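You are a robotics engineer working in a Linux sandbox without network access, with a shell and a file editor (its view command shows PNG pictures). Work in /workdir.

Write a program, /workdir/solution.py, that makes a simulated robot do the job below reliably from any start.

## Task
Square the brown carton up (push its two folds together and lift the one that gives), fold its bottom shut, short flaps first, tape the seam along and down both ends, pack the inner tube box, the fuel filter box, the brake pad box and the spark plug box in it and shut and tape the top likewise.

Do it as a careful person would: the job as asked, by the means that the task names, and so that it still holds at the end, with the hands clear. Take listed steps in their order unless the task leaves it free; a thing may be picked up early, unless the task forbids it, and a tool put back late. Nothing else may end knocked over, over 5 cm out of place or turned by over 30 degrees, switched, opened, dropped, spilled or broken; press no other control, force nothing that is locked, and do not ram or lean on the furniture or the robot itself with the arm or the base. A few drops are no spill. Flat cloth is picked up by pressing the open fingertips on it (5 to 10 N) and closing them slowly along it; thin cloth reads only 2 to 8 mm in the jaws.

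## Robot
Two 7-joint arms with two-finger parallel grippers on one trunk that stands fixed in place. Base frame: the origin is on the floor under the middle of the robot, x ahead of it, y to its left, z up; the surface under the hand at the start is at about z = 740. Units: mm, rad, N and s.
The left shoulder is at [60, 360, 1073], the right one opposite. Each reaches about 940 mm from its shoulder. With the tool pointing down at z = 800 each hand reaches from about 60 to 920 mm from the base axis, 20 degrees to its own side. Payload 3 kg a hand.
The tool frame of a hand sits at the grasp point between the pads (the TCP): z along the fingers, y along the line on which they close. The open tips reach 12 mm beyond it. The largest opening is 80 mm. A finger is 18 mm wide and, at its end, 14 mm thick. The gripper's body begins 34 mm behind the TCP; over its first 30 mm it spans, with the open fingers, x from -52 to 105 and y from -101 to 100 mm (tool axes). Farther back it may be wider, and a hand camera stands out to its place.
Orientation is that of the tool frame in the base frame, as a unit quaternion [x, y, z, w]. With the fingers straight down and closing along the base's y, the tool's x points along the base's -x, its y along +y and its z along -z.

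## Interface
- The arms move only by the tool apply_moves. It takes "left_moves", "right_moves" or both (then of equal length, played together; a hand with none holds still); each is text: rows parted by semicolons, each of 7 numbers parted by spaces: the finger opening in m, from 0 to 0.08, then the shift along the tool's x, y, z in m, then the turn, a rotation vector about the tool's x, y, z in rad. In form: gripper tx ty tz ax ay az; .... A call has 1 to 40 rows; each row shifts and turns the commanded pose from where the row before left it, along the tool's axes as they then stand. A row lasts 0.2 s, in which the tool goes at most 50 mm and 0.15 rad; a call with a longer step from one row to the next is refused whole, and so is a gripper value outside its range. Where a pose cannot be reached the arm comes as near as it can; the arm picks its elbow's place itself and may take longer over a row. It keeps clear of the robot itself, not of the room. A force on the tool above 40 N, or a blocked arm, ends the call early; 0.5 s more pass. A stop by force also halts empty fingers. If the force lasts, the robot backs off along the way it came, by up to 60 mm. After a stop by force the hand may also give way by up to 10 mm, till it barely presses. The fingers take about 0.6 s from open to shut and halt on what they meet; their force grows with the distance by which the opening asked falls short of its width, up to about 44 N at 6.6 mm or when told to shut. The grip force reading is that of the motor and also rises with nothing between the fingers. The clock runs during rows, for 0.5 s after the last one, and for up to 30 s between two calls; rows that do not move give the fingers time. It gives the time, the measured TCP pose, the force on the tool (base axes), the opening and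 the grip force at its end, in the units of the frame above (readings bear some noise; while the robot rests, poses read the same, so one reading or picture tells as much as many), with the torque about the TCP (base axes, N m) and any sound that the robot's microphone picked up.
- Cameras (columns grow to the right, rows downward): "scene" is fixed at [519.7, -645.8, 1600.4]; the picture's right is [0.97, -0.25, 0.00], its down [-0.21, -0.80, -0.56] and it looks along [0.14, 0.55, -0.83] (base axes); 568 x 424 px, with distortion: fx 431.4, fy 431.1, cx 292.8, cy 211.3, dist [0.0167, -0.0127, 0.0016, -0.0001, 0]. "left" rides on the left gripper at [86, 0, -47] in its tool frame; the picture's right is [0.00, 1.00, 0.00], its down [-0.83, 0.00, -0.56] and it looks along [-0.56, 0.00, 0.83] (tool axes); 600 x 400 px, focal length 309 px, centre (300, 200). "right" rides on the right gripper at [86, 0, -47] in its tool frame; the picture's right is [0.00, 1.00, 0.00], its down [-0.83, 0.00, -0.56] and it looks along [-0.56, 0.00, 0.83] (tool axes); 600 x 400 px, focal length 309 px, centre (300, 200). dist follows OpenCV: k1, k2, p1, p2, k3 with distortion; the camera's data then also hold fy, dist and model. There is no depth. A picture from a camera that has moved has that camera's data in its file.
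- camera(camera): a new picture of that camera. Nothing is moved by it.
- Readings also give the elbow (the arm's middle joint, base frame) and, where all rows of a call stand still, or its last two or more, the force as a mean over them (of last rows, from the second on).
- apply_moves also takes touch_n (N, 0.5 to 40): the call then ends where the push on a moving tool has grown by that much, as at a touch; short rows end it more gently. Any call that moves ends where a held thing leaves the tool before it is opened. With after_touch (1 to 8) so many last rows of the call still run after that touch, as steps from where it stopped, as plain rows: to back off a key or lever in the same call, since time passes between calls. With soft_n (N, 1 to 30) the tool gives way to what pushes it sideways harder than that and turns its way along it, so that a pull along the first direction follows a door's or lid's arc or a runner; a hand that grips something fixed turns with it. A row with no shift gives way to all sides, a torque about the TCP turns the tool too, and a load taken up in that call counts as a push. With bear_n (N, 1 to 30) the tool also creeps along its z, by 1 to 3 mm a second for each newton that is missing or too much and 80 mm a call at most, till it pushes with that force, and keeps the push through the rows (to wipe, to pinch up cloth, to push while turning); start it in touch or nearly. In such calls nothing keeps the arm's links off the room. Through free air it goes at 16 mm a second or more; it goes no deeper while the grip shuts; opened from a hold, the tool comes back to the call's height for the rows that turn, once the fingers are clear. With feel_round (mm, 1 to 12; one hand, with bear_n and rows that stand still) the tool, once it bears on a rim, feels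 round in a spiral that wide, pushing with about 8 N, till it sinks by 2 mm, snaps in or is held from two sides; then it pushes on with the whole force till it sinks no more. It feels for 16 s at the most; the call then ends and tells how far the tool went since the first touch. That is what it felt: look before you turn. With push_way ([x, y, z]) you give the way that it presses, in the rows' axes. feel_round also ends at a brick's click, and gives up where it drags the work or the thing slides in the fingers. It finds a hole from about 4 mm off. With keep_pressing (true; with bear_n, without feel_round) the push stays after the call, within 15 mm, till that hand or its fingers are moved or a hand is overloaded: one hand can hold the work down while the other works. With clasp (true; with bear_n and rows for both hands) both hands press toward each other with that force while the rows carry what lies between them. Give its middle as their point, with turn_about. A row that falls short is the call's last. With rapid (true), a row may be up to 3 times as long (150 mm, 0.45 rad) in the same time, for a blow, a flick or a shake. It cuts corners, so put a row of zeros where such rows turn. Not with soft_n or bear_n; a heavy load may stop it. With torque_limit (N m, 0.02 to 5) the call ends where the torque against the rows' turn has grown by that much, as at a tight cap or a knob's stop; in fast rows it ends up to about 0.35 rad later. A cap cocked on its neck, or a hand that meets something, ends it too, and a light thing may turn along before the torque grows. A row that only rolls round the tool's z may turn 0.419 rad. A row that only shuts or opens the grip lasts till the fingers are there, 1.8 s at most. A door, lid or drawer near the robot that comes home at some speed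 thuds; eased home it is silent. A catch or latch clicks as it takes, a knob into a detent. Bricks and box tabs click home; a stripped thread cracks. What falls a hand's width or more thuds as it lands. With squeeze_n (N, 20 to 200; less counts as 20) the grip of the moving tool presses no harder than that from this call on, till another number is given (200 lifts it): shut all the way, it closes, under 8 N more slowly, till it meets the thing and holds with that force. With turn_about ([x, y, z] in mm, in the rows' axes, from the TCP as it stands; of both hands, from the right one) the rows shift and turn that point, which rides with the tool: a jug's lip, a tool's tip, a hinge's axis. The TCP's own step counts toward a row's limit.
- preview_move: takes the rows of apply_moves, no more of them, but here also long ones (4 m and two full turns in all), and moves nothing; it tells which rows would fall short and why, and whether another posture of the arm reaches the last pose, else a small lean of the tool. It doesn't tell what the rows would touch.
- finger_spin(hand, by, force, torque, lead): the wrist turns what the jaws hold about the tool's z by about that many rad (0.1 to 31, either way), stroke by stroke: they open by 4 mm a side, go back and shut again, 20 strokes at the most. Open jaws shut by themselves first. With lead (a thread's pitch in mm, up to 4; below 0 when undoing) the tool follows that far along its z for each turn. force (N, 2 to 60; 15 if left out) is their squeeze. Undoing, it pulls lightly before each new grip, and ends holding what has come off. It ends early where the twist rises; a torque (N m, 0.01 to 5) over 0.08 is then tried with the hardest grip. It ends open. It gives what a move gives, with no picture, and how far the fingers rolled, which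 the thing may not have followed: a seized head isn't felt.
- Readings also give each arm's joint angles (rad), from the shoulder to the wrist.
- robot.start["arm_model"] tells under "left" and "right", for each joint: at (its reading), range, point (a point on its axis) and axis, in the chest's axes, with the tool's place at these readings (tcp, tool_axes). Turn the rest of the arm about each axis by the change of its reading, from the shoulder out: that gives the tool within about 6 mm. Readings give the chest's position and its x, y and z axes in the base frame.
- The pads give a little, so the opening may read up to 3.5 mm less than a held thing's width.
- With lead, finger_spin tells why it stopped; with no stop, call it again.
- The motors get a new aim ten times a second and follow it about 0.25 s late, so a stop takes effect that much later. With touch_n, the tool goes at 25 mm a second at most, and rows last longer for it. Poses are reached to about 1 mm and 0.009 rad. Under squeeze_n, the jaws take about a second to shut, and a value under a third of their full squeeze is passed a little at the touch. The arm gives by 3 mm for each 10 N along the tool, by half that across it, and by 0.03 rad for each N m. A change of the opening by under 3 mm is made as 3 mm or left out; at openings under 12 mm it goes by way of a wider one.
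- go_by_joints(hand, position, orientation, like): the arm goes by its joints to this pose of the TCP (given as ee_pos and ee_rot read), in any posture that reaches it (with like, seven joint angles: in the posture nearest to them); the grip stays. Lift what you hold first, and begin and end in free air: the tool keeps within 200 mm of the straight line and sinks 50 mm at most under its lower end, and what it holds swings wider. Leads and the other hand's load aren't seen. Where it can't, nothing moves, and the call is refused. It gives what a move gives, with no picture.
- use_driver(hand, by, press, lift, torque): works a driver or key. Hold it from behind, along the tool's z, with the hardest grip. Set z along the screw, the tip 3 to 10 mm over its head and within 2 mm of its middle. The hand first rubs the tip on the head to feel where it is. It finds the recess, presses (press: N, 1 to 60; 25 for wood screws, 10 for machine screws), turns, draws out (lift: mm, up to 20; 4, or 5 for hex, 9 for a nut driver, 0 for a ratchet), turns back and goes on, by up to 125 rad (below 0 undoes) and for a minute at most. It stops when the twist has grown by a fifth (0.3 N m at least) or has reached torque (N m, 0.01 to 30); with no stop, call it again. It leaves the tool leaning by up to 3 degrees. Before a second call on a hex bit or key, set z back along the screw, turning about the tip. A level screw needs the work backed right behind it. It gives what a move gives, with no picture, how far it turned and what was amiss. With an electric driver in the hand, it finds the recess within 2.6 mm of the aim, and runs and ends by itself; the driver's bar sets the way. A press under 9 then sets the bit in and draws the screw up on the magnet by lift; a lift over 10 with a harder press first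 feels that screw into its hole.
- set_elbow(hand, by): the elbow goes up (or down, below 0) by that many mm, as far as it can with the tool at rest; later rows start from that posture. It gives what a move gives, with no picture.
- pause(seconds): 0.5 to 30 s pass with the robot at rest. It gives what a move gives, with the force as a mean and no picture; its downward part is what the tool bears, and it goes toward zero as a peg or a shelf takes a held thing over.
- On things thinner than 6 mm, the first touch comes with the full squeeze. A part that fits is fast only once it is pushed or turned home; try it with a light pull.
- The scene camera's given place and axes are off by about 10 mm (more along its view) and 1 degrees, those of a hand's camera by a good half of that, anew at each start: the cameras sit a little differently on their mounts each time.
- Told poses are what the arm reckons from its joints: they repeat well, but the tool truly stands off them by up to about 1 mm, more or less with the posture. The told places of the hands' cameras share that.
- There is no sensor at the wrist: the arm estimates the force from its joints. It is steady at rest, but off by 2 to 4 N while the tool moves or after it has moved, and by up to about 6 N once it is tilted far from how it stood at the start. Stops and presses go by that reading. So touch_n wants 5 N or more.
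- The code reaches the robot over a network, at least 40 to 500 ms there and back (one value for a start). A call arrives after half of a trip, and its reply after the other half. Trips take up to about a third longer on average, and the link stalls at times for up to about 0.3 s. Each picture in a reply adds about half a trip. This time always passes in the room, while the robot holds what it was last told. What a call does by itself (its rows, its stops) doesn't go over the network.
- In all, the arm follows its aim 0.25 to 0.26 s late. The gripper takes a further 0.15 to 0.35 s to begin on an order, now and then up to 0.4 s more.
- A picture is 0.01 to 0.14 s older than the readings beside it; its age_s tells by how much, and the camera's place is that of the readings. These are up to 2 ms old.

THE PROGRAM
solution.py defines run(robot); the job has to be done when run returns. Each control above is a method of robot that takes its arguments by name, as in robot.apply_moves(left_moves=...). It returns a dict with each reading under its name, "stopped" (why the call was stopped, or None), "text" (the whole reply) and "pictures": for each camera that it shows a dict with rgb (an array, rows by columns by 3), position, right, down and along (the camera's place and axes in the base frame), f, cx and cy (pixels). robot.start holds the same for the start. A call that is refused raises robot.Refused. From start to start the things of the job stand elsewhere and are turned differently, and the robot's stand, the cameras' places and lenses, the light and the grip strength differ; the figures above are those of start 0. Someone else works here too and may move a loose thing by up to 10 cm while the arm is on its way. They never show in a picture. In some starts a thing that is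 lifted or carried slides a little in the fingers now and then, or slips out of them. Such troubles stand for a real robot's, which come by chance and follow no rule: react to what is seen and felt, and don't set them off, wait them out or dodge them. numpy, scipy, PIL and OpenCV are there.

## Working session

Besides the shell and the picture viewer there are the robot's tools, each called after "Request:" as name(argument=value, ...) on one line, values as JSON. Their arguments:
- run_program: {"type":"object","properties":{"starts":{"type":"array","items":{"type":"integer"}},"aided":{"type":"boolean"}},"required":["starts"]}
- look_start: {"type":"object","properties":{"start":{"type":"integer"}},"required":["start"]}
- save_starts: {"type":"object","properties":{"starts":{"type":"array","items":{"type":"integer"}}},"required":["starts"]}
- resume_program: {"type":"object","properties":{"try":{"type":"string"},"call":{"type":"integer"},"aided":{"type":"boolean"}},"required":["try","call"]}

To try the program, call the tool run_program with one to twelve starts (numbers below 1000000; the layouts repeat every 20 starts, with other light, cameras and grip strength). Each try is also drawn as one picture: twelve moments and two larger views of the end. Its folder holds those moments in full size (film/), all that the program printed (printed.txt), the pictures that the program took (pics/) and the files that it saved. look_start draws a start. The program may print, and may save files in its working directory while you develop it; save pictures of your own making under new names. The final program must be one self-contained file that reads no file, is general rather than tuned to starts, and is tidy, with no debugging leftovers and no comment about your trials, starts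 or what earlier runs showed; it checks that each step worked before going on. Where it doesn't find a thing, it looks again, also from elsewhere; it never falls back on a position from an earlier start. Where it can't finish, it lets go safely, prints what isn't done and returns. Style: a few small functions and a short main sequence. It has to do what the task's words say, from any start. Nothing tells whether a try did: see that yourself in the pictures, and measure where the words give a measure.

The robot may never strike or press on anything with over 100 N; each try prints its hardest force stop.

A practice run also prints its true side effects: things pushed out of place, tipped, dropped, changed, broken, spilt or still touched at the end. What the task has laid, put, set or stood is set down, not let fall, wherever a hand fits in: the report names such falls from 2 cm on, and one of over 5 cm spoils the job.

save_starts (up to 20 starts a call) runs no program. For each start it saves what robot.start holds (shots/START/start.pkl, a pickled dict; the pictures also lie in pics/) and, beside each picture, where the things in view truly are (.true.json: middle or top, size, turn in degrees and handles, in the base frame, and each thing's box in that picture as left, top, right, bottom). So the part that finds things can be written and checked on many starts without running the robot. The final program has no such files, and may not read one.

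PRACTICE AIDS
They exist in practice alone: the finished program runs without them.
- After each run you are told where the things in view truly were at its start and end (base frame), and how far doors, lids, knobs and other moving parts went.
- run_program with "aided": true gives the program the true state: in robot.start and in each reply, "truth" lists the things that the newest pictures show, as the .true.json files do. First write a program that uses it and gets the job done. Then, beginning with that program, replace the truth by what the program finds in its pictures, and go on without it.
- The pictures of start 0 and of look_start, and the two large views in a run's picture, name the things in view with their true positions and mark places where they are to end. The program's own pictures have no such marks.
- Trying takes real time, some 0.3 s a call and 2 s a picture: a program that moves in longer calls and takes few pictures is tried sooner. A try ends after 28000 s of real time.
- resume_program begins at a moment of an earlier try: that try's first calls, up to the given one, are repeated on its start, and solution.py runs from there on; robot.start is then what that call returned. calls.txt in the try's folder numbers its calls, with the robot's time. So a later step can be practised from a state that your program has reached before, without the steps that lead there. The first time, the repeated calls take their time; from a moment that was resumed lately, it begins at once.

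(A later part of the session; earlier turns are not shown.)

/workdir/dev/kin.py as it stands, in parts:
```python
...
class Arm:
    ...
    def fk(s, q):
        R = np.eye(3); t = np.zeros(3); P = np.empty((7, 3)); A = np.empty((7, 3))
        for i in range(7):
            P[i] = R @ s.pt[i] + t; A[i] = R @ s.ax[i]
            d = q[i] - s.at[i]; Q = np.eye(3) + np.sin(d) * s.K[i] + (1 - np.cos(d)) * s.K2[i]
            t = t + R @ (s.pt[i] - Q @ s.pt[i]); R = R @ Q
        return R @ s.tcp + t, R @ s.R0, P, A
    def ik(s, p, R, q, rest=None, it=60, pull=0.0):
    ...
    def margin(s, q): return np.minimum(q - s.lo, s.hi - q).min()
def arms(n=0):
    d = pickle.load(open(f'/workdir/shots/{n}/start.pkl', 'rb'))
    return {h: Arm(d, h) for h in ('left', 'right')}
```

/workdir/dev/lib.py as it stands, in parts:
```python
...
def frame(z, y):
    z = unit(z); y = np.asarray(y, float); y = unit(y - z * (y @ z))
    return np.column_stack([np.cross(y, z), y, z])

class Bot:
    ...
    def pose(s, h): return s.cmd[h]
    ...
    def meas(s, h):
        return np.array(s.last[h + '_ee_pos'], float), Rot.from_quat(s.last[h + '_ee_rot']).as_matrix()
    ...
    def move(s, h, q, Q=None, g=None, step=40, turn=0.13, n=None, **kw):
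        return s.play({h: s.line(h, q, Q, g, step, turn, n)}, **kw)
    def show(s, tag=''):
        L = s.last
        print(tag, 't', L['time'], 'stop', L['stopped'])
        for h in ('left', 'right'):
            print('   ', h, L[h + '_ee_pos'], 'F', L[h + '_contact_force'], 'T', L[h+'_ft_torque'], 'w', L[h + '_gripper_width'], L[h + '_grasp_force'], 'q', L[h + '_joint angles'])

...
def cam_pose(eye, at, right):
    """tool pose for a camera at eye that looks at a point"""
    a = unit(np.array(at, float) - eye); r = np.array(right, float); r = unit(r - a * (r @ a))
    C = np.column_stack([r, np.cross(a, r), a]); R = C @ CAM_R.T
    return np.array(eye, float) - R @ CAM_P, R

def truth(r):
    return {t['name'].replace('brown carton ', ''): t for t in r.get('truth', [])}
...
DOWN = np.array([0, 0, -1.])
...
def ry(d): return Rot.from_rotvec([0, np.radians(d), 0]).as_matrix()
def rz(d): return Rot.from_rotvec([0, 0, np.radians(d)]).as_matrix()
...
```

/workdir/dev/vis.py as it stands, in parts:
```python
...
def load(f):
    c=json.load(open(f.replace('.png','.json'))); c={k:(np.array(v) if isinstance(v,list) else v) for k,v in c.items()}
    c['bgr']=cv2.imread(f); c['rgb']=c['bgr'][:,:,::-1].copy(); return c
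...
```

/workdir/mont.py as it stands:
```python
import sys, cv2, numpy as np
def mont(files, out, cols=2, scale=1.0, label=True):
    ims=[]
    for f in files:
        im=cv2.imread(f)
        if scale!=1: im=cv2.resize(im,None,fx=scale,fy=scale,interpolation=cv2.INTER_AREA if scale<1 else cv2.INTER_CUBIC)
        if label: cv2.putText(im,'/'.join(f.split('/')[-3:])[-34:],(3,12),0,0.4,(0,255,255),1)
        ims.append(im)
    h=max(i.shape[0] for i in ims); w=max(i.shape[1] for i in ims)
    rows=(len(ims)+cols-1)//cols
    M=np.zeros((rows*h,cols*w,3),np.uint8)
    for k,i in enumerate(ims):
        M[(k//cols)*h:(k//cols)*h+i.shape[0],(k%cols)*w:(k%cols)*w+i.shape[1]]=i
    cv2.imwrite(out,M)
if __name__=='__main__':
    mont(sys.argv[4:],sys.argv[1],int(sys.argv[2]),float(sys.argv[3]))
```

```bash
cd /workdir && cat runs/012_start7/calls.txt | cut -c1-150; head -5 runs/012_start7/printed.txt | cut -c1-300; cat > dev/k2.py <<'EOF'
exec(open('/workdir/dev/lib.py').read()); exec(open('/workdir/dev/kin.py').read())
np.set_printoptions(precision=2, suppress=True, linewidth=200)
A = arms(7); a = A['right']
ROLLER = np.array([141.5,-50.5,0]); GRIP = np.array([-45,-17,-3.])
def gun_R(d, psi):
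    Z = np.array([0,0,1.]); psi = np.radians(psi)
    x = -np.cos(psi)*Z - np.sin(psi)*d; y = -np.cos(psi)*d + np.sin(psi)*Z
    return np.column_stack([x, y, np.cross(x, y)])
def tool(d, psi, roller, G):
    Rg = gun_R(d, psi); return roller + Rg @ (GRIP - ROLLER), Rg @ G
rng = np.random.default_rng(0)
G = ry(-20) @ frame(DOWN, [0, -1, 0])
for yaw in (90, 135, 180):
  d = np.array([np.cos(np.radians(yaw)), np.sin(np.radians(yaw)), 0])
  res = []
  for k in range(60):
    q = rng.uniform(a.lo, a.hi)
    q1, e = a.ik(*tool(d, 20, np.array([620,-480,780.]), G), q, pull=0.5, it=80)
    if e < 1e-3: res.append((a.margin(q1), q1, a.fk(q1)[2][3]))
  res.sort(key=lambda r: -r[0]); print(yaw)
  for r in res[:8]: print('%.2f' % r[0], r[1], r[2])
EOF
python3 dev/k2.py
```

```text
1 1.2 s apply_moves
2 6.6 s apply_moves
3 8.6 s apply_moves
4 10.7 s apply_moves
5 10.9 s camera
6 11.3 s camera
7 12.4 s apply_moves
8 13.7 s apply_moves
9 15.6 s apply_moves
10 16.9 s apply_moves
11 18.5 s apply_moves
12 19.9 s apply_moves
13 23.1 s apply_moves
14 24.5 s apply_moves
15 24.7 s camera
16 25.1 s camera
[[-2.86234, 2.86234], [-1.72788, 1.72788], [-2.86234, 2.86234], [0.10472, 3.03687], [-2.86234, 2.86234], [-0.57596, 3.12414], [-3.64774, 2.07694]]
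[[ 0.93969262  0.          0.34202014]
 [ 0.         -1.          0.        ]
 [ 0.34202014  0.         -0.93969262]]
above t 6.6 stop None
90
135
0.63 [ 1.4  -0.69 -1.71  2.41  1.5   0.44 -2.96] [ 105.19 -580.84 1309.37]
0.63 [-1.75  0.76  1.45  2.41  1.45  0.38 -2.95] [  99.91 -595.   1296.33]
0.63 [-1.31  0.22  0.92  2.41  1.74  0.88 -2.93] [ 154.06 -456.39 1370.54]
0.62 [-1.2   0.19  0.81  2.41  1.75  0.91 -2.93] [ 157.92 -446.99 1372.18]
0.62 [-1.12  0.18  0.73  2.41  1.76  0.92 -2.92] [ 160.23 -441.38 1372.99]
0.62 [-0.13  0.14 -0.28  2.42  1.82  1.06 -2.9 ] [ 177.91 -399.04 1375.03]
0.61 [ 0.04  0.15 -0.46  2.42  1.83  1.08 -2.89] [ 180.96 -391.81 1374.67]
0.61 [ 0.05  0.15 -0.47  2.42  1.83  1.08 -2.89] [ 181.15 -391.37 1374.64]
180
0.97 [-1.25  0.58  0.78  1.98  0.75  1.36 -2.68] [ 185.78 -552.99 1304.56]
0.89 [-1.53  0.84  1.13  2.01  0.46  1.2  -2.49] [ 143.82 -615.83 1257.99]
0.84 [-1.57  0.89  1.17  2.01  0.4   1.18 -2.44] [ 136.68 -626.11 1246.23]
0.83 [-1.57  0.9   1.17  2.01  0.4   1.18 -2.44] [ 136.28 -626.69 1245.51]
0.82 [-1.57  0.9   1.18  2.02  0.38  1.18 -2.43] [ 135.11 -628.35 1243.44]
0.82 [-1.58  0.91  1.18  2.02  0.38  1.17 -2.43] [ 134.69 -628.95 1242.67]
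0.82 [-1.58  0.91  1.18  2.02  0.38  1.17 -2.43] [ 134.48 -629.24 1242.3 ]
0.82 [-1.58  0.91  1.18  2.02  0.38  1.17 -2.43] [ 134.33 -629.45 1242.03]
```

```bash
cd /workdir && cat >> dev/lib.py <<'EOF'
def joints(b, h, p, R, like=None):
    kw = {} if like is None else {'like': [float(v) for v in like]}
    b.last = b.r.go_by_joints(hand=h, position=[float(v) for v in p], orientation=[float(v) for v in Rot.from_matrix(R).as_quat()], **kw)
    b.cmd[h] = b.meas(h); return b.last
ROLLER = np.array([141.5,-50.5,0])
def gun_R(d, psi):
    Z = np.array([0,0,1.]); psi = np.radians(psi); d = np.array(d, float)
    x = -np.cos(psi)*Z - np.sin(psi)*d; y = -np.cos(psi)*d + np.sin(psi)*Z
    return np.column_stack([x, y, np.cross(x, y)])
def gun_tool(d, psi, roller, G, grip):
    Rg = gun_R(d, psi); return np.array(roller, float) + Rg @ (grip - ROLLER), Rg @ G
EOF
cat > dev/e2.py <<'EOF'
def run(robot):
    b = Bot(robot); b.grip['right'] = 0
    GR = ry(-24) @ frame(DOWN, [0, -1, 0]); grip = np.array([-45, -17, -3.])
    d = [-1, 0, 0]
    def G(tag):
        L = b.last; g = truth(L).get('blue tape gun', {})
        print(tag, (L['stopped'] or '')[:60], 'F', L['right_contact_force'], 'T', L['right_ft_torque'], 'w', L['right_gripper_width'], g.get('centre'), g.get('yaw'), g.get('tilt'), g.get('foot_top_z'), [l for l in L['text'].split('\n') if 'sound' in l or 'heard' in l])
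    b.move('right', b.pose('right')[0] + [0, 0, 150])
    joints(b, 'right', *gun_tool(d, 20, [720, -480, 860], GR, grip), like=[-1.25,0.58,0.78,1.98,0.75,1.36,-2.68]); b.show('turned')
    p, R = cam_pose([600, -200, 900], [640, -480, 770], [-1, 0, 0])
    b.move('left', p + [0, 0, 60], R); b.move('left', p, R); b.show('left')
    robot.camera(camera='left'); robot.camera(camera='scene')
    b.move('right', *gun_tool(d, 20, [720, -480, 770], GR, grip)); b.move('right', None, n=3); G('near')
    b.move('right', *gun_tool(d, 20, [720, -480, 740], GR, grip), step=3, touch_n=8); G('touch'); b.show()
    robot.camera(camera='left')
    p, R = b.pose('right')
    for k in range(1, 7):
        b.move('right', p + [-25 * k, 0, -2], step=8); G('pull %d' % k)
        if k % 2 == 0: robot.camera(camera='left')
    robot.camera(camera='scene')
    print(b.last['text'])
EOF
cat dev/lib.py dev/e2.py > solution.py
```

```text
(no output)
```

Request:
resume_program(try="012_start7", call=14, aided=true)

```text
start 7: the program crashed; ended at 28 s after 2 calls; force stops 0; side effects: pc gun is still touched; picture: runs/013_start7/film.png
truly, at the start (base frame, mm): brown carton middle [570.0, -105.0, 742.0], turned -90.0 degrees; inner tube box middle [735.0, 93.0, 762.0], turned 92.0 degrees; brown carton inside top [520.0, -105.0, 818.0], turned -90.0 degrees; fuel filter box middle [600.0, 110.0, 760.0], turned -1.0 degrees; brake pad box middle [640.0, 206.0, 751.0], turned -86.0 degrees; spark plug box middle [414.0, 139.0, 753.0], turned 104.0 degrees; brown carton back top flap middle [664.0, -255.0, 751.0], turned to 0.0 degrees (shut 90.0, open 0.0); brown carton back wall middle [570.0, -255.0, 751.0], turned to 178.0 degrees (shut 90.0, open 0.0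); brown carton front top flap middle [664.0, -105.0, 742.0], turned to 0.0 degrees (shut 90.0, open 0.0); brown carton left top flap middle [660.0, -75.0, 748.0], turned to 0.0 degrees (shut 90.0, open 0.0); brown carton left wall middle [570.0, -75.0, 748.0], turned to 2.0 degrees (shut 90.0, open 0.0); brown carton back bottom flap middle [476.0, -255.0, 751.0], turned to 0.0 degrees (shut 90.0, open 0.0); brown carton front bottom flap middle [476.0, -105.0, 742.0], turned to 0.0 degrees (shut 90.0, open 0.0); brown carton left bottom flap middle [480.0, -75.0, 748.0], turned to 0.0 degrees (shut 90.0, open 0.0); leaflet middle [939.0, -180.0, 873.0], turned -90.0 degrees; blue tape gun middle [594.0, -486.0, 769.0], turned 10.0 degrees
truly, at the end (base frame, mm): brown carton middle [570.0, -105.0, 742.0], turned -90.0 degrees; inner tube box middle [735.0, 93.0, 762.0], turned 92.0 degrees; brown carton inside top [520.0, -105.0, 818.0], turned -90.0 degrees; fuel filter box middle [600.0, 110.0, 760.0], turned -1.0 degrees; brake pad box middle [640.0, 206.0, 751.0], turned -86.0 degrees; spark plug box middle [414.0, 139.0, 753.0], turned 104.0 degrees; blue tape gun middle [594.0, -487.0, 1066.0], turned 10.0 degrees; brown carton back wall middle [570.0, -255.0, 751.0], turned to 178.0 degrees (shut 90.0, open 0.0); brown carton back bottom flap middle [476.0, -255.0, 751.0], turned to 0.0 degrees (shut 90.0, open 0.0); brown carton back top flap middle [664.0, -255.0, 751.0], turned to 0.0 degrees (shut 90.0, open 0.0)
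truly, parts that move: brown carton back top flap turns from 90 (shut) to 0 (open) degrees: 0 at the start, 0 to 0 on the way, 0 at the end; brown carton back wall turns from 90 (shut) to 0 (open) degrees: 178 at the start, 178 to 178 on the way, 178 at the end; brown carton front top flap turns from 90 (shut) to 0 (open) degrees: 0 at the start, 0 to 0 on the way, 0 at the end; brown carton left top flap turns from 90 (shut) to 0 (open) degrees: 0 at the start, 0 to 0 on the way, 0 at the end; brown carton left wall turns from 90 (shut) to 0 (open) degrees: 2 at the start, 2 to 2 on the way, 2 at the end; brown carton back bottom flap turns from 90 (shut) to 0 (open) degrees: 0 at the start, 0 to 0 on the way, 0 at the end; brown carton front bottom flap turns from 90 (shut) to 0 (open) degrees: 0 at the start, 0 to 0 on the way, 0 at the end; brown carton left bottom flap turns from 90 (shut) to 0 (open) degrees: 0 at the start, 0 to 0 on the way, 0 at the end
Traceback (most recent call last):
  File "solution.py", line 106, in run
    joints(b, 'right', *gun_tool(d, 20, [720, -480, 860], GR, grip), like=[-1.25,0.58,0.78,1.98,0.75,1.36,-2.68]); b.show('turned')
    ~~~~~~^^^^^^^^^^^^^^^^^^^^^^^^^^^^^^^^^^^^^^^^^^^^^^^^^^^^^^^^^^^^^^^^^^^^^^^^^^^^^^^^^^^^^^^^^^^^^^^^^^^^^^^
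  File "solution.py", line 89, in joints
    b.last = b.r.go_by_joints(hand=h, position=[float(v) for v in p], orientation=[float(v) for v in Rot.from_matrix(R).as_quat()], **kw)
             ~~~~~~~~~~~~~~~~^^^^^^^^^^^^^^^^^^^^^^^^^^^^^^^^^^^^^^^^^^^^^^^^^^^^^^^^^^^^^^^^^^^^^^^^^^^^^^^^^^^^^^^^^^^^^^^^^^^^^^^^^^^^
Refused: it found no way there; nothing moved
```

```bash
cd /workdir && cat > dev/k2.py <<'EOF'
exec(open('/workdir/dev/lib.py').read()); exec(open('/workdir/dev/kin.py').read())
import re, glob
np.set_printoptions(precision=2, suppress=True, linewidth=200)
A = arms(7); a = A['right']
print(a.pt, a.ax, a.at, a.tcp, sep='\n')
def track(a, q, p, R, n=30):
    p0, R0 = a.fk(q)[:2]; w = Rot.from_matrix(R0.T @ R).as_rotvec()
    for k in range(1, n+1):
        q, e = a.ik(p0 + (p-p0)*k/n, R0 @ Rot.from_rotvec(w*k/n).as_matrix(), q, it=10)
    return q, e
for run, n in (('012_start7', 7), ('003_start0', 0)):
    a = arms(n)['right']
    qs = [np.array(eval(l.split(' q ')[1])) for l in open(f'runs/{run}/printed.txt') if l.startswith('    right')]
    for q0, q1 in zip(qs, qs[1:]):
        if np.abs(q1-q0).max() < 0.02: continue
        q, e = track(a, q0, *a.fk(q1)[:2]); print(q0, '->', q1, 'dls', q, a.fk(q1)[2][3], a.fk(q)[2][3])
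EOF
python3 dev/k2.py
```

```text
[[  60.  -360.1 1073. ]
 [  60.  -360.1 1073. ]
 [  94.  -354.  1387.1]
 [ 173.  -332.  1378.1]
 [ 538.2 -229.4 1276.2]
 [ 538.2 -229.4 1276.2]
 [ 623.  -205.4 1169.4]]
[[ 0.    0.    1.  ]
 [-0.18  0.98  0.  ]
 [ 0.11  0.02  0.99]
 [-0.27  0.96  0.01]
 [ 0.86  0.24 -0.46]
 [-0.27  0.96  0.  ]
 [ 0.    0.   -1.  ]]
[ 0.18  0.11  0.09  1.94 -0.01  1.1   0.28]
[ 623.1 -205.3 1069.4]
[-0.07  0.17 -0.17  2.49  0.81  0.23  1.98] -> [-0.3   0.54  0.13  2.28  1.46  0.06  1.32] dls [-0.31  0.54  0.14  2.28  1.46  0.06  1.32] [ 284.46 -418.6  1302.87] [ 284.31 -419.29 1302.84]
[-0.3   0.54  0.13  2.28  1.46  0.06  1.32] -> [-0.28  0.51  0.11  2.3   1.4   0.07  1.38] dls [-0.28  0.51  0.11  2.3   1.4   0.07  1.38] [ 278.5  -414.07 1309.62] [ 278.52 -414.02 1309.62]
[-0.28  0.51  0.11  2.3   1.4   0.07  1.38] -> [-0.24  0.44  0.06  2.35  1.29  0.1   1.51] dls [-0.24  0.44  0.06  2.35  1.29  0.1   1.51] [ 264.29 -405.   1323.78] [ 264.32 -404.91 1323.78]
[-0.24  0.44  0.06  2.35  1.29  0.1   1.51] -> [-0.15  0.32 -0.04  2.42  1.08  0.15  1.72] dls [-0.15  0.32 -0.04  2.42  1.08  0.15  1.72] [ 235.26 -391.02 1346.81] [ 235.34 -390.74 1346.79]
[-0.15  0.32 -0.04  2.42  1.08  0.15  1.72] -> [ 0.28  0.11 -0.53  2.5   0.71  0.29  2.07] dls [ 0.05  0.09 -0.31  2.51  0.65  0.28  2.08] [ 171.75 -371.45 1379.63] [ 169.29 -379.23 1380.14]
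[-0.2   1.14 -0.14  0.5  -0.04  2.07 -0.3 ] -> [-0.59  0.81  0.17  1.3   0.05  1.12 -2.07] dls [-0.63  0.81  0.22  1.3   0.02  1.12 -2.05] [ 303.34 -507.46 1233.15] [ 300.79 -512.37 1232.4 ]
[-0.59  0.81  0.17  1.3   0.05  1.12 -2.07] -> [-0.6   0.84  0.21  1.38  0.12  1.02 -2.05] dls [-0.6   0.84  0.21  1.38  0.12  1.02 -2.05] [ 307.56 -509.63 1224.42] [ 307.67 -509.41 1224.46]
[-0.6   0.84  0.21  1.38  0.12  1.02 -2.05] -> [-0.28  1.25 -0.11  0.51 -0.03  1.69 -0.96] dls [-0.28  1.24 -0.11  0.52 -0.03  1.68 -0.96] [ 370.48 -458.32 1095.48] [ 370.43 -458.02 1097.43]
[-0.28  1.25 -0.11  0.51 -0.03  1.69 -0.96] -> [ 0.12  0.71 -0.48  1.6   0.3   0.87  1.11] dls [ 0.11  0.71 -0.46  1.6   0.29  0.87  1.12] [ 324.72 -365.58 1263.96] [ 323.96 -368.36 1264.9 ]
[ 0.12  0.71 -0.48  1.6   0.3   0.87  1.11] -> [ 0.22  0.83 -0.56  1.58  0.2   0.77  1.25] dls [ 0.22  0.83 -0.57  1.58  0.2   0.77  1.25] [ 343.14 -343.11 1234.57] [ 343.22 -342.69 1234.38]
[ 0.22  0.83 -0.56  1.58  0.2   0.77  1.25] -> [ 0.12  1.18 -0.77  0.91  0.54  1.4   2.08] dls [ 0.09  1.15 -0.68  0.92  0.45  1.38  2.08] [ 378.97 -379.19 1139.64] [ 377.48 -384.79 1144.73]
```

```bash
cd /workdir && cat > dev/kin.py <<'EOF'
import numpy as np, pickle, cv2
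def skew(a): return np.array([[0,-a[2],a[1]],[a[2],0,-a[0]],[-a[1],a[0],0]])
def rotvec(R): return cv2.Rodrigues(R)[0].ravel()
def rot(v): return cv2.Rodrigues(np.array(v, float))[0]
class Arm:
    def __init__(s, start, h):
        m = start['arm_model'][h]; c = np.array(start['chest position'])
        s.at = np.array(m['at']); s.lo, s.hi = np.array(m['range']).T; s.side = 1 if h == 'left' else -1
        s.pt = np.array(m['point']) + c; s.ax = np.array(m['axis']); s.ax /= np.linalg.norm(s.ax, axis=1)[:, None]
        s.tcp = np.array(m['tcp']) + c; s.R0 = rot(rotvec(np.array(m['tool_axes']).T))
        s.K = np.array([skew(a) for a in s.ax]); s.K2 = s.K @ s.K
    def fk(s, q):
        d = (q - s.at)[:, None, None]; Q = np.eye(3) + np.sin(d) * s.K + (1 - np.cos(d)) * s.K2
        T = np.zeros((7, 4, 4)); T[:, :3, :3] = Q; T[:, 3, 3] = 1; T[:, :3, 3] = s.pt - (Q @ s.pt[:, :, None])[:, :, 0]
        for i in range(1, 7): T[i] = T[i - 1] @ T[i]
        R, t = T[:, :3, :3], T[:, :3, 3]
        return R[6] @ s.tcp + t[6], R[6] @ s.R0, (R @ s.pt[:, :, None])[:, :, 0] + t, (R @ s.ax[:, :, None])[:, :, 0]
    def jac(s, x, P, A):
        D = (x - P) / 300
        return np.vstack([(A[:, [1, 2, 0]] * D[:, [2, 0, 1]] - A[:, [2, 0, 1]] * D[:, [1, 2, 0]]).T, A.T])
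    def ik(s, p, R, q, it=60, tol=1e-3):
        q = np.array(q, float)
        for k in range(it):
            x, X, P, A = s.fk(q)
            e = np.concatenate([(p - x) / 300, rotvec(R @ X.T)])
            if np.abs(e).max() < tol: break
            J = s.jac(x, P, A)
            d = J.T @ np.linalg.solve(J @ J.T + 1e-3 * np.eye(6), e)
            out = (q + d < s.lo) | (q + d > s.hi)
            if out.any():
                J = J * ~out; d = J.T @ np.linalg.solve(J @ J.T + 1e-3 * np.eye(6), e)
            q = np.clip(q + d * min(1, 0.4 / (np.abs(d).max() + 1e-9)), s.lo, s.hi)
        return q, np.abs(e).max()
    def margin(s, q): return np.minimum(q - s.lo, s.hi - q).min()
    def track(s, q, poses):
        out = []; p0, R0 = s.fk(q)[:2]
        for p, R in poses:
            w = rotvec(R0.T @ R); n = int(max(np.linalg.norm(p - p0) / 40, np.linalg.norm(w) / 0.15)) + 1
            for k in range(1, n + 1):
                q, e = s.ik(p0 + (p - p0) * k / n, R0 @ rot(w * k / n), q, it=8)
                if e > 4e-3: return None
                out.append(q)
            p0, R0 = p, R
        return np.array(out)
    def postures(s, p, R, n=30, seed=0):
        rng = np.random.default_rng(seed); out = []
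        for k in range(n):
            q, e = s.ik(p, R, rng.uniform([-1.2, -0.3, -1.2, 1, -2.5, 0, -3.6], [1.2, 1.2, 1.2, 2.8, 2.5, 2.5, 2.0]), it=40)
            if e < 1e-3 and all(np.abs(q - o).max() > 0.2 for o in out): out.append(q)
        return out
def arms(n=0):
    d = pickle.load(open(f'/workdir/shots/{n}/start.pkl', 'rb'))
    return {h: Arm(d, h) for h in ('left', 'right')}
EOF
cat > dev/k2.py <<'EOF'
exec(open('/workdir/dev/lib.py').read()); exec(open('/workdir/dev/kin.py').read())
import time
np.set_printoptions(precision=2, suppress=True, linewidth=200)
a = arms(0)['right']; grip = np.array([-45,-17,0.])
t0 = time.time()
for cam, tilt in ((1,0),(1,15),(-1,0),(-1,24)):
    G = ry(-tilt) @ frame(DOWN, [0, cam, 0])
    for yaw in (90, 135, 160, 180, 200):
        d = np.array([np.cos(np.radians(yaw)), np.sin(np.radians(yaw)), 0]); out = []
        for c, top in (((600,-230),932), ((600,-230),857), ((500,-150),857), ((680,-330),932), ((520,-380),857)):
            c = np.array([*c, top], float)
            path = [gun_tool(d, psi, c + s_*d + [0,0,z], G, grip) for s_, z, psi in [(-120,-45,-10),(-120,0,0),(-108,12,10),(0,12,25),(108,12,50),(120,0,60),(120,-45,65),(120,-45,30)]]
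            best = (-1, None, None)
            for q in a.postures(*path[0], n=24):
                Q = a.track(q, path)
                if Q is None: continue
                el = np.array([a.fk(x)[2][3] for x in Q[::4]])
                m = min(min(a.margin(x) for x in Q), (el[:,2].min()-900)/200, (-el[:,1].max()-150)/200)
                if m > best[0]: best = (m, Q[0], Q[-5])
            out.append(best)
        print('cam', cam, 'tilt', tilt, 'yaw', yaw, ['%.2f' % o[0] for o in out], out[0][1], out[0][2], flush=True)
print(time.time()-t0)
EOF
python3 dev/k2.py
```

```text
cam 1 tilt 0 yaw 90 ['-1.00', '-1.00', '-1.00', '-1.00', '-1.00'] None None
cam 1 tilt 0 yaw 135 ['-1.00', '0.01', '-1.00', '0.24', '0.01'] None None
cam 1 tilt 0 yaw 160 ['0.01', '0.08', '0.02', '0.16', '-1.00'] [ 2.1  -1.   -1.95  1.72  0.94  0.84  1.2 ] [ 1.37 -1.1  -1.33  2.99  1.84  0.43 -0.97]
cam 1 tilt 0 yaw 180 ['0.11', '0.16', '-1.00', '-1.00', '0.27'] [-0.58  0.92  0.73  1.34  1.04  1.37  1.28] [-1.23 -0.34  0.94  2.88  1.39  1.95 -0.63]
cam 1 tilt 0 yaw 200 ['0.49', '0.50', '0.13', '-1.00', '0.65'] [ 0.12  1.12 -0.39  0.81  1.76  2.06  1.39] [ 0.32  0.13 -0.77  2.51  0.87  2.   -0.67]
cam 1 tilt 15 yaw 90 ['0.16', '-1.00', '-1.00', '0.24', '0.10'] [-1.87  1.57  1.61  2.55 -2.67  0.69 -1.75] [-0.24  0.83  1.24  2.12 -2.33  1.68 -1.98]
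cam 1 tilt 15 yaw 135 ['-1.00', '-1.00', '-1.00', '-1.00', '-1.00'] None None
cam 1 tilt 15 yaw 160 ['0.03', '0.02', '-1.00', '0.12', '-1.00'] [ 2.17 -0.85 -2.03  1.69  0.76  0.85  1.41] [ 1.42 -1.21 -1.4   2.93  2.68  0.26 -1.85]
cam 1 tilt 15 yaw 180 ['-1.00', '-1.00', '-1.00', '-1.00', '0.10'] None None
cam 1 tilt 15 yaw 200 ['0.33', '0.34', '0.00', '-1.00', '0.54'] [-0.3   1.18  0.75  0.73  0.59  1.73  1.53] [-1.42 -0.17  0.91  2.67  1.01  1.87 -0.63]
cam -1 tilt 0 yaw 90 ['-1.00', '-1.00', '-1.00', '-1.00', '-1.00'] None None
cam -1 tilt 0 yaw 135 ['-1.00', '-1.00', '-1.00', '0.00', '-1.00'] None None
cam -1 tilt 0 yaw 160 ['-1.00', '0.01', '-1.00', '0.08', '-1.00'] None None
cam -1 tilt 0 yaw 180 ['0.03', '0.07', '-1.00', '-1.00', '0.15'] [-0.2   0.79  0.13  1.32  1.43  1.62 -1.93] [ 0.94 -0.75 -1.33  2.95  0.93  1.09 -3.47]
cam -1 tilt 0 yaw 200 ['0.39', '0.19', '0.05', '-1.00', '0.31'] [-0.46  1.32  1.09  0.87  0.49  1.62 -1.58] [-1.99  1.06  1.46  2.62  0.28  1.4  -3.09]
cam -1 tilt 24 yaw 90 ['0.11', '0.17', '0.14', '0.50', '0.16'] [-1.85  1.61  1.66  2.55 -2.38  0.78  1.16] [-0.17  0.86  1.25  2.03 -2.18  1.76  1.12]
cam -1 tilt 24 yaw 135 ['0.18', '0.00', '0.12', '-1.00', '-1.00'] [-1.4   1.54  1.57  2.03 -1.04  0.46 -0.36] [-1.18  0.76  1.86  2.84 -2.68  1.12  1.18]
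cam -1 tilt 24 yaw 160 ['-1.00', '-1.00', '-1.00', '-1.00', '-1.00'] None None
cam -1 tilt 24 yaw 180 ['-1.00', '-1.00', '-1.00', '-1.00', '-1.00'] None None
cam -1 tilt 24 yaw 200 ['0.15', '0.14', '-1.00', '-1.00', '0.01'] [-0.28  1.21  0.86  0.65  0.34  1.75 -1.55] [-2.45  0.72  1.89  2.85  0.63  1.18 -3.31]
11.092323780059814
```

```bash
cd /workdir && cat > dev/k2.py <<'EOF'
exec(open('/workdir/dev/lib.py').read()); exec(open('/workdir/dev/kin.py').read())
import time
np.set_printoptions(precision=2, suppress=True, linewidth=200)
a = arms(0)['right']; grip = np.array([-45,-17,0.])
t0 = time.time()
for cam, tilt in ((1,0),(1,15),(-1,0),(-1,24)):
    G = ry(-tilt) @ frame(DOWN, [0, cam, 0])
    for yaw in (60, 75, 90, 105, 180, 200, 220, 240):
        d = np.array([np.cos(np.radians(yaw)), np.sin(np.radians(yaw)), 0]); out = []
        for c, top in (((600,-230),932), ((600,-230),857), ((500,-150),857), ((680,-330),932), ((520,-380),857), ((700,-150),932)):
            c = np.array([*c, top], float)
            path = [gun_tool(d, psi, c + s_*d + [0,0,z], G, grip) for s_, z, psi in [(-120,-45,5),(-120,0,10),(-108,12,10),(0,12,25),(108,12,45),(120,0,48),(120,-45,48),(120,-45,28)]]
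            best = (-1, None, None)
            for q in a.postures(*path[0], n=30):
                Q = a.track(q, path)
                if Q is None: continue
                el = np.array([a.fk(x)[2][3] for x in Q[::4]])
                m = min(min(a.margin(x) for x in Q), (el[:,2].min()-900)/200, (-el[:,1].max()-150)/200)
                if m > best[0]: best = (m, Q[0], Q[-5])
            out.append(best)
        print('cam', cam, 'tilt', tilt, 'yaw', yaw, ' '.join('%5.2f' % o[0] for o in out), out[0][1], out[0][2], flush=True)
print(time.time()-t0)
EOF
python3 dev/k2.py
```

```text
cam 1 tilt 0 yaw 60  0.28  0.25  0.10  0.34  0.01  0.38 [-0.54 -0.46  0.81  2.76 -2.15  0.86 -0.44] [-0.03  0.8   0.96  1.74 -2.25  1.71 -1.85]
cam 1 tilt 0 yaw 75  0.18  0.15  0.06 -1.00 -1.00  0.36 [-0.5  -0.34  0.6   2.71 -2.68  0.84 -0.2 ] [-0.13  0.62  1.    2.01 -2.29  1.52 -1.73]
cam 1 tilt 0 yaw 90 -1.00 -1.00  0.02 -1.00 -1.00 -1.00 None None
cam 1 tilt 0 yaw 105 -1.00 -1.00 -1.00 -1.00 -1.00 -1.00 None None
cam 1 tilt 0 yaw 180  0.20  0.22 -1.00  0.54  0.32  0.45 [-0.75  0.8   0.85  1.6   1.05  1.31  0.95] [-1.26 -0.54  0.94  2.84  1.48  2.14 -0.31]
cam 1 tilt 0 yaw 200  0.56  0.58  0.20 -1.00  0.68 -1.00 [ 0.15  0.87 -0.36  1.21  1.6   2.08  0.96] [ 0.19  0.   -0.62  2.48  0.91  2.02 -0.33]
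cam 1 tilt 0 yaw 220  0.57  0.44  0.57 -1.00  0.80 -1.00 [-0.    1.15  0.03  0.68  1.33  2.22  1.15] [-0.25  0.32 -0.17  2.03  0.63  2.29 -0.45]
cam 1 tilt 0 yaw 240 -1.00 -1.00  0.74 -1.00  0.62 -1.00 None None
cam 1 tilt 15 yaw 60  0.31  0.32  0.10  0.54  0.09 -1.00 [ 0.26 -0.4  -0.06  2.73 -2.01  0.82 -0.85] [ 0.55  0.63  0.23  1.54 -1.6   1.46 -1.86]
cam 1 tilt 15 yaw 75  0.38  0.24  0.13  0.14 -1.00  0.44 [ 0.42 -0.35 -0.38  2.64 -2.49  0.62 -0.69] [ 0.68  0.41  0.11  1.85 -1.68  1.23 -1.75]
cam 1 tilt 15 yaw 90  0.16 -1.00  0.10  0.23  0.04  0.20 [ 1.31 -0.97 -1.37  2.56 -2.71  0.68 -1.35] [ 1.81  0.46 -1.14  2.1  -1.66  0.7  -1.56]
cam 1 tilt 15 yaw 105  0.20  0.05 -1.00  0.22  0.01  0.23 [ 1.47 -1.3  -1.53  2.37 -2.66  0.44 -1.83] [ 2.42 -0.51 -1.55  2.41 -2.31  1.25 -1.74]
cam 1 tilt 15 yaw 180  0.05  0.05 -1.00  0.40  0.18  0.35 [-0.75  0.7   0.88  1.63  0.88  1.18  1.06] [-1.02 -0.82  0.75  2.98  1.64  1.99 -0.11]
cam 1 tilt 15 yaw 200  0.43  0.42  0.04 -1.00  0.57 -1.00 [-0.57  0.91  0.86  1.3   0.63  1.5   1.15] [-1.49 -0.37  0.99  2.59  1.09  2.07 -0.39]
cam 1 tilt 15 yaw 220  0.71  0.66  0.42 -1.00  0.95 -1.00 [-0.01  0.99  0.1   0.82  1.03  2.07  1.04] [-0.36  0.15 -0.11  2.18  0.69  2.07 -0.38]
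cam 1 tilt 15 yaw 240 -1.00 -1.00  0.82 -1.00  0.81 -1.00 None None
cam -1 tilt 0 yaw 60  0.10  0.00 -1.00  0.03 -1.00  0.04 [-1.66  0.99  1.87  2.89 -2.63  1.71  1.98] [-0.13  0.92  1.1   1.76 -2.38  1.8   1.23]
cam -1 tilt 0 yaw 75  0.00 -1.00 -1.00 -1.00 -1.00  0.01 [-1.86  0.89  1.85  2.79 -2.86  1.21  2.07] [-0.17  0.66  1.06  2.01 -2.32  1.55  1.39]
cam -1 tilt 0 yaw 90 -1.00 -1.00 -1.00 -1.00 -1.00 -1.00 None None
cam -1 tilt 0 yaw 105 -1.00 -1.00 -1.00 -1.00 -1.00 -1.00 None None
cam -1 tilt 0 yaw 180  0.18  0.10 -1.00  0.44  0.18  0.35 [-0.29  0.63  0.22  1.58  1.4   1.59 -2.27] [-0.45 -0.33  0.15  2.85  1.35  1.78 -3.4 ]
cam -1 tilt 0 yaw 200  0.46  0.39  0.10 -1.00  0.56 -1.00 [-0.7   1.2   1.16  1.27  0.51  1.49 -1.91] [-2.    1.01  1.59  2.58  0.41  1.43 -2.87]
cam -1 tilt 0 yaw 220  0.37  0.25  0.44 -1.00  0.52 -1.00 [-0.37  1.36  1.12  0.76  0.42  1.95 -1.81] [-1.64  1.04  1.39  2.12  0.25  1.89 -2.84]
cam -1 tilt 0 yaw 240 -1.00 -1.00  0.52 -1.00  0.38 -1.00 None None
cam -1 tilt 24 yaw 60  0.25  0.21  0.04  0.41  0.07 -1.00 [-1.76  0.99  2.06  2.76 -2.08  1.43  1.82] [ 0.11  0.9   0.96  1.41 -1.9   1.85  1.16]
cam -1 tilt 24 yaw 75  0.20  0.30  0.05  0.46  0.13  0.12 [-1.71  1.52  1.82  2.75 -2.46  1.4   1.34] [-0.2   1.05  1.38  1.8  -2.23  1.94  1.11]
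cam -1 tilt 24 yaw 90  0.39  0.22  0.04  0.46  0.16  0.27 [-1.76  1.34  1.75  2.58 -2.41  0.89  1.26] [-0.34  0.71  1.36  2.09 -2.06  1.6   1.24]
cam -1 tilt 24 yaw 105  0.37  0.28  0.21  0.49  0.13  0.50 [ 1.46 -1.03 -1.52  2.33 -2.4   0.35  1.31] [ 1.96  0.09 -1.17  2.31 -1.86  0.81  1.5 ]
cam -1 tilt 24 yaw 180 -1.00 -1.00 -1.00  0.30  0.02  0.31 None None
cam -1 tilt 24 yaw 200  0.30  0.24 -1.00 -1.00  0.34 -1.00 [ 0.19  0.7  -0.31  1.28  1.22  1.79 -2.2 ] [ 0.11 -0.41 -0.54  2.73  0.93  1.53 -3.26]
cam -1 tilt 24 yaw 220  0.58  0.46  0.26 -1.00  0.59 -1.00 [-0.45  1.15  1.11  0.97  0.16  1.77 -1.87] [-1.96  0.96  1.61  2.35  0.2   1.54 -2.85]
cam -1 tilt 24 yaw 240 -1.00 -1.00  0.57 -1.00  0.41 -1.00 None None
22.24588680267334
```

```bash
cd /workdir && cat > dev/e2.py <<'EOF'
def gun_frame(T):
    g = T['blue tape gun']; return np.array(g['centre'], float), rz(g['yaw'])
def run(robot):
    b = Bot(robot); T = truth(robot.start)
    o, Gf = gun_frame(T)
    GR = frame(DOWN, [0, 1, 0]); grip = np.array([-42, -17, -2.])
    P, R = o + Gf @ grip, Gf @ GR
    def G(tag):
        L = b.last; g = truth(L).get('blue tape gun', {}); p, R = b.meas('right')
        rel = np.round(GR @ R.T @ (np.array(g['centre']) - p) + grip, 1) if g else None
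        print(tag, (L['stopped'] or '')[:60], 'F', L['right_contact_force'], 'T', L['right_ft_torque'], 'w', L['right_gripper_width'], L['right_grasp_force'], rel, g.get('foot_top_z'), [l for l in L['text'].split('\n') if 'sound' in l or 'heard' in l])
    b.move('right', P + [0, 0, 120], R, g=60)
    b.move('right', P, R, step=20)
    b.move('right', None, g=0, n=5); G('grip')
    b.move('right', P + [0, 0, 250], step=20); G('lift')
    d = rz(200)[:, 0]; S = np.array([740, -430, 0])
    b.move('right', *gun_tool(d, 20, S + [0, 0, 840], GR, grip)); b.show('turned'); G('turned')
    p, R = cam_pose([640, -230, 860], [660, -460, 770], [-1, 0, 0])
    p, R = cam_pose([600, -250, 900], [660, -460, 770], [-1, -0.3, 0])
    b.move('left', [600, -100, 1000], frame(DOWN, [-1, 0, 0]).T.T @ np.eye(3) if 0 else None)
    p, R = cam_pose([600, -250, 900], [660, -460, 770], [1, 0.3, 0])
    b.move('left', p + [0, 0, 60], R); b.move('left', p, R); b.show('left')
    robot.camera(camera='left'); robot.camera(camera='scene')
    b.move('right', *gun_tool(d, 20, S + [0, 0, 770], GR, grip)); b.move('right', None, n=3); G('near')
    b.move('right', *gun_tool(d, 20, S + [0, 0, 740], GR, grip), step=3, touch_n=8); G('touch'); b.show()
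    robot.camera(camera='left')
    p, R = b.pose('right')
    for k in range(1, 7):
        b.move('right', p + d * 25 * k + [0, 0, -1], step=8); G('pull %d' % k)
        if k % 2 == 0: robot.camera(camera='left')
    robot.camera(camera='scene')
    print(b.last['text'])
EOF
cat dev/lib.py dev/e2.py > solution.py
```

```text
(no output)
```

Request:
run_program(starts=[7], aided=true)

```text
start 7: the program ran to its end; ended at 38 s after 24 calls; force stops 0; side effects: pc gun is still touched; picture: runs/014_start7/film.png
truly, at the start (base frame, mm): brown carton middle [570.0, -105.0, 742.0], turned -90.0 degrees; inner tube box middle [735.0, 93.0, 762.0], turned 92.0 degrees; brown carton inside top [520.0, -105.0, 818.0], turned -90.0 degrees; fuel filter box middle [600.0, 110.0, 760.0], turned -1.0 degrees; brake pad box middle [640.0, 206.0, 751.0], turned -86.0 degrees; spark plug box middle [414.0, 139.0, 753.0], turned 104.0 degrees; brown carton back top flap middle [664.0, -255.0, 751.0], turned to 0.0 degrees (shut 90.0, open 0.0); brown carton back wall middle [570.0, -255.0, 751.0], turned to 178.0 degrees (shut 90.0, open 0.0); brown carton front top flap middle [664.0, -105.0, 742.0], turned to 0.0 degrees (shut 90.0, open 0.0); brown carton left top flap middle [660.0, -75.0, 748.0], turned to 0.0 degrees (shut 90.0, open 0.0); brown carton left wall middle [570.0, -75.0, 748.0], turned to 2.0 degrees (shut 90.0, open 0.0); brown carton back bottom flap middle [476.0, -255.0, 751.0], turned to 0.0 degrees (shut 90.0, open 0.0); brown carton front bottom flap middle [476.0, -105.0, 742.0], turned to 0.0 degrees (shut 90.0, open 0.0); brown carton left bottom flap middle [480.0, -75.0, 748.0], turned to 0.0 degrees (shut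 90.0, open 0.0); leaflet middle [939.0, -180.0, 873.0], turned -90.0 degrees; blue tape gun middle [594.0, -486.0, 769.0], turned 10.0 degrees
truly, at the end (base frame, mm): brown carton middle [570.0, -105.0, 742.0], turned -90.0 degrees; inner tube box middle [735.0, 93.0, 762.0], turned 92.0 degrees; brown carton inside top [520.0, -105.0, 818.0], turned -90.0 degrees; fuel filter box middle [600.0, 110.0, 760.0], turned -1.0 degrees; brake pad box middle [640.0, 206.0, 751.0], turned -86.0 degrees; spark plug box middle [414.0, 139.0, 753.0], turned 104.0 degrees; blue tape gun middle [593.0, -469.0, 900.0], turned 63.0 degrees; brown carton back top flap middle [664.0, -255.0, 751.0], turned to 0.0 degrees (shut 90.0, open 0.0); brown carton back wall middle [570.0, -255.0, 751.0], turned to 178.0 degrees (shut 90.0, open 0.0); brown carton back bottom flap middle [476.0, -255.0, 751.0], turned to 0.0 degrees (shut 90.0, open 0.0); brown carton front top flap middle [664.0, -105.0, 742.0], turned to 0.0 degrees (shut 90.0, open 0.0); brown carton left top flap middle [660.0, -75.0, 748.0], turned to 0.0 degrees (shut 90.0, open 0.0); brown carton left wall middle [570.0, -75.0, 748.0], turned to 2.0 degrees (shut 90.0, open 0.0); brown carton front bottom flap middle [476.0, -105.0, 742.0], turned to 0.0 degrees (shut 90.0, open 0.0); brown carton left bottom flap middle [480.0, -75.0, 748.0], turned to 0.0 degrees (shut 90.0, open 0.0); leaflet middle [939.0, -180.0, 873.0], turned -90.0 degrees
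truly, parts that move: brown carton back top flap turns from 90 (shut) to 0 (open) degrees: 0 at the start, 0 to 0 on the way, 0 at the end; brown carton back wall turns from 90 (shut) to 0 (open) degrees: 178 at the start, 178 to 178 on the way, 178 at the end; brown carton front top flap turns from 90 (shut) to 0 (open) degrees: 0 at the start, 0 to 0 on the way, 0 at the end; brown carton left top flap turns from 90 (shut) to 0 (open) degrees: 0 at the start, 0 to 0 on the way, 0 at the end; brown carton left wall turns from 90 (shut) to 0 (open) degrees: 2 at the start, 2 to 2 on the way, 2 at the end; brown carton back bottom flap turns from 90 (shut) to 0 (open) degrees: 0 at the start, 0 to 0 on the way, 0 at the end; brown carton front bottom flap turns from 90 (shut) to 0 (open) degrees: 0 at the start, 0 to 0 on the way, 0 at the end; brown carton left bottom flap turns from 90 (shut) to 0 (open) degrees: 0 at the start, 0 to 0 on the way, 0 at the end
1.3, -2.3] T [-0.35, -0.02, -0.16] w 22.0 21.2 [  1.2  -0.5 -13.2] [822.0, 1156.0] []
left t 21.2 stop None
    left [620.1, -304.2, 901.3] F [2.4, 4.5, 1.7] T [-0.28, 0.05, 0.11] w 80.1 0.0 q [0.757, 1.206, 0.223, 0.709, -0.079, 0.881, -0.253]
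    right [710.0, -439.4, 1024.1] F [-4.6, -0.6, -1.3] T [-0.35, -0.02, -0.53] w 22.0 21.2 q [-0.489, 1.187, 0.134, 0.735, 1.14, 2.26, 0.77]
near  F [-1.4, -1.0, -1.3] T [-0.38, -0.14, -0.15] w 22.0 20.8 [  1.3  -0.4 -13.7] [752.0, 1087.0] []
touch stopped in row 9 (right hand): the force on the tool changed F [-2.2, -0.5, 0.3] T [-0.38, 0.08, -0.12] w 22.0 20.6 [  1.2  -0.3 -13.6] [733.0, 1067.0] []
 t 27.1 stop stopped in row 9 (right hand): the force on the tool changed by as much as was asked; the commanded pose now lies on the row's line, as far along as the tool got
    left [619.9, -304.0, 900.5] F [3.1, 3.5, 1.1] T [-0.21, 0.12, -0.08] w 80.1 0.1 q [0.757, 1.206, 0.223, 0.71, -0.079, 0.881, -0.253]
    right [709.3, -438.5, 934.7] F [-2.2, -0.5, 0.3] T [-0.38, 0.08, -0.12] w 22.0 20.6 q [-0.478, 1.463, 0.169, 0.463, 1.093, 2.267, 0.764]
pull 1  F [-1.4, 0.8, 3.5] T [-0.28, -0.19, -0.06] w 22.0 21.1 [  1.   -0.7 -13.7] [733.0, 1067.0] []
pull 2  F [-0.3, 0.7, 2.3] T [-0.11, -0.07, 0.11] w 22.0 21.5 [  0.6  -0.6 -13.2] [733.0, 1067.0] []
pull 3  F [-1.7, -1.5, 5.2] T [-0.03, -0.27, -0.31] w 22.0 21.0 [  0.8  -0.  -13.5] [733.0, 1067.0] []
pull 4  F [-1.6, 0.0, 2.9] T [0.0, -0.16, -0.22] w 22.0 21.2 [  0.6  -0.6 -13.4] [733.0, 1067.0] []
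pull 5  F [-1.0, 0.6, 1.4] T [-0.18, -0.07, -0.1] w 22.0 21.3 [  0.6  -0.5 -13.8] [733.0, 1067.0] []
pull 6  F [-1.4, -0.2, 2.0] T [-0.09, 0.03, -0.12] w 22.0 20.7 [  0.7  -0.9 -13.9] [733.0, 1067.0] []
time: 37.5
left_ee_pos: [619.8, -304.0, 900.6]
left_ee_rot: [0.51, 0.839, -0.116, 0.149]
left_contact_force: [3.4, 3.0, 1.9]
left_ft_torque: [-0.15, 0.2, -0.08]
left_gripper_width: 80.1
left_grasp_force: 0.1
left_joint angles: [0.757, 1.206, 0.223, 0.71, -0.079, 0.883, -0.253]
left_elbow: [283.1, 123.8, 1110.9]
right_ee_pos: [568.1, -490.5, 934.5]
right_ee_rot: [0.297, 0.641, 0.5, -0.5]
right_contact_force: [-1.4, -0.2, 2.0]
right_ft_torque: [-0.09, 0.03, -0.12]
right_gripper_width: 22.0
right_grasp_force: 20.7
right_joint angles: [-0.627, 0.885, 0.079, 1.442, 0.806, 2.164, 0.251]
right_elbow: [304.1, -529.0, 1209.3]
right joints allow a turn about the tool's z of: [1.92, -4.712]
chest position: [0.0, -0.1, 1073.0]
chest axes: [[1.0, 0.0, 0.0], [0.0, 1.0, 0.0], [0.0, 0.0, 1.0]]
```

```bash
cd /workdir && head -8 runs/014_start7/printed.txt | cut -c1-250; ls runs/014_start7/pics/*.png; python3 mont.py v/a.png 2 1.0 $(ls runs/014_start7/pics/*.png | tail -7 | grep -v "^$" | head -7 | tail -6)
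```

```text
grip  F [-0.4, 1.7, 1.9] T [-0.21, -0.22, 0.14] w 22.0 20.6 [ 0.5 -0.3 -0.4] [740.0, 798.0] []
lift  F [-0.1, 0.1, -3.4] T [-0.13, 0.31, -0.05] w 22.0 21.4 [  0.1   0.2 -13.8] [929.0, 1079.0] []
turned t 14.6 stop None
    left [510.2, 230.5, 1048.7] F [0.0, 3.0, 0.8] T [-0.24, -0.05, -0.07] w 80.1 0.1 q [0.169, -0.213, 0.106, 2.368, 0.026, 0.984, 0.257]
    right [710.2, -439.8, 1023.9] F [-1.8, -1.3, -2.3] T [-0.35, -0.02, -0.16] w 22.0 21.2 q [-0.487, 1.189, 0.133, 0.728, 1.138, 2.26, 0.766]
turned  F [-1.8, -1.3, -2.3] T [-0.35, -0.02, -0.16] w 22.0 21.2 [  1.2  -0.5 -13.2] [822.0, 1156.0] []
left t 21.2 stop None
    left [620.1, -304.2, 901.3] F [2.4, 4.5, 1.7] T [-0.28, 0.05, 0.11] w 80.1 0.0 q [0.757, 1.206, 0.223, 0.709, -0.079, 0.881, -0.253]
runs/014_start7/pics/000_left.png
runs/014_start7/pics/000_right.png
runs/014_start7/pics/000_scene.png
runs/014_start7/pics/012_left.png
runs/014_start7/pics/013_scene.png
runs/014_start7/pics/018_left.png
runs/014_start7/pics/021_left.png
runs/014_start7/pics/025_left.png
runs/014_start7/pics/029_left.png
runs/014_start7/pics/030_scene.png
```

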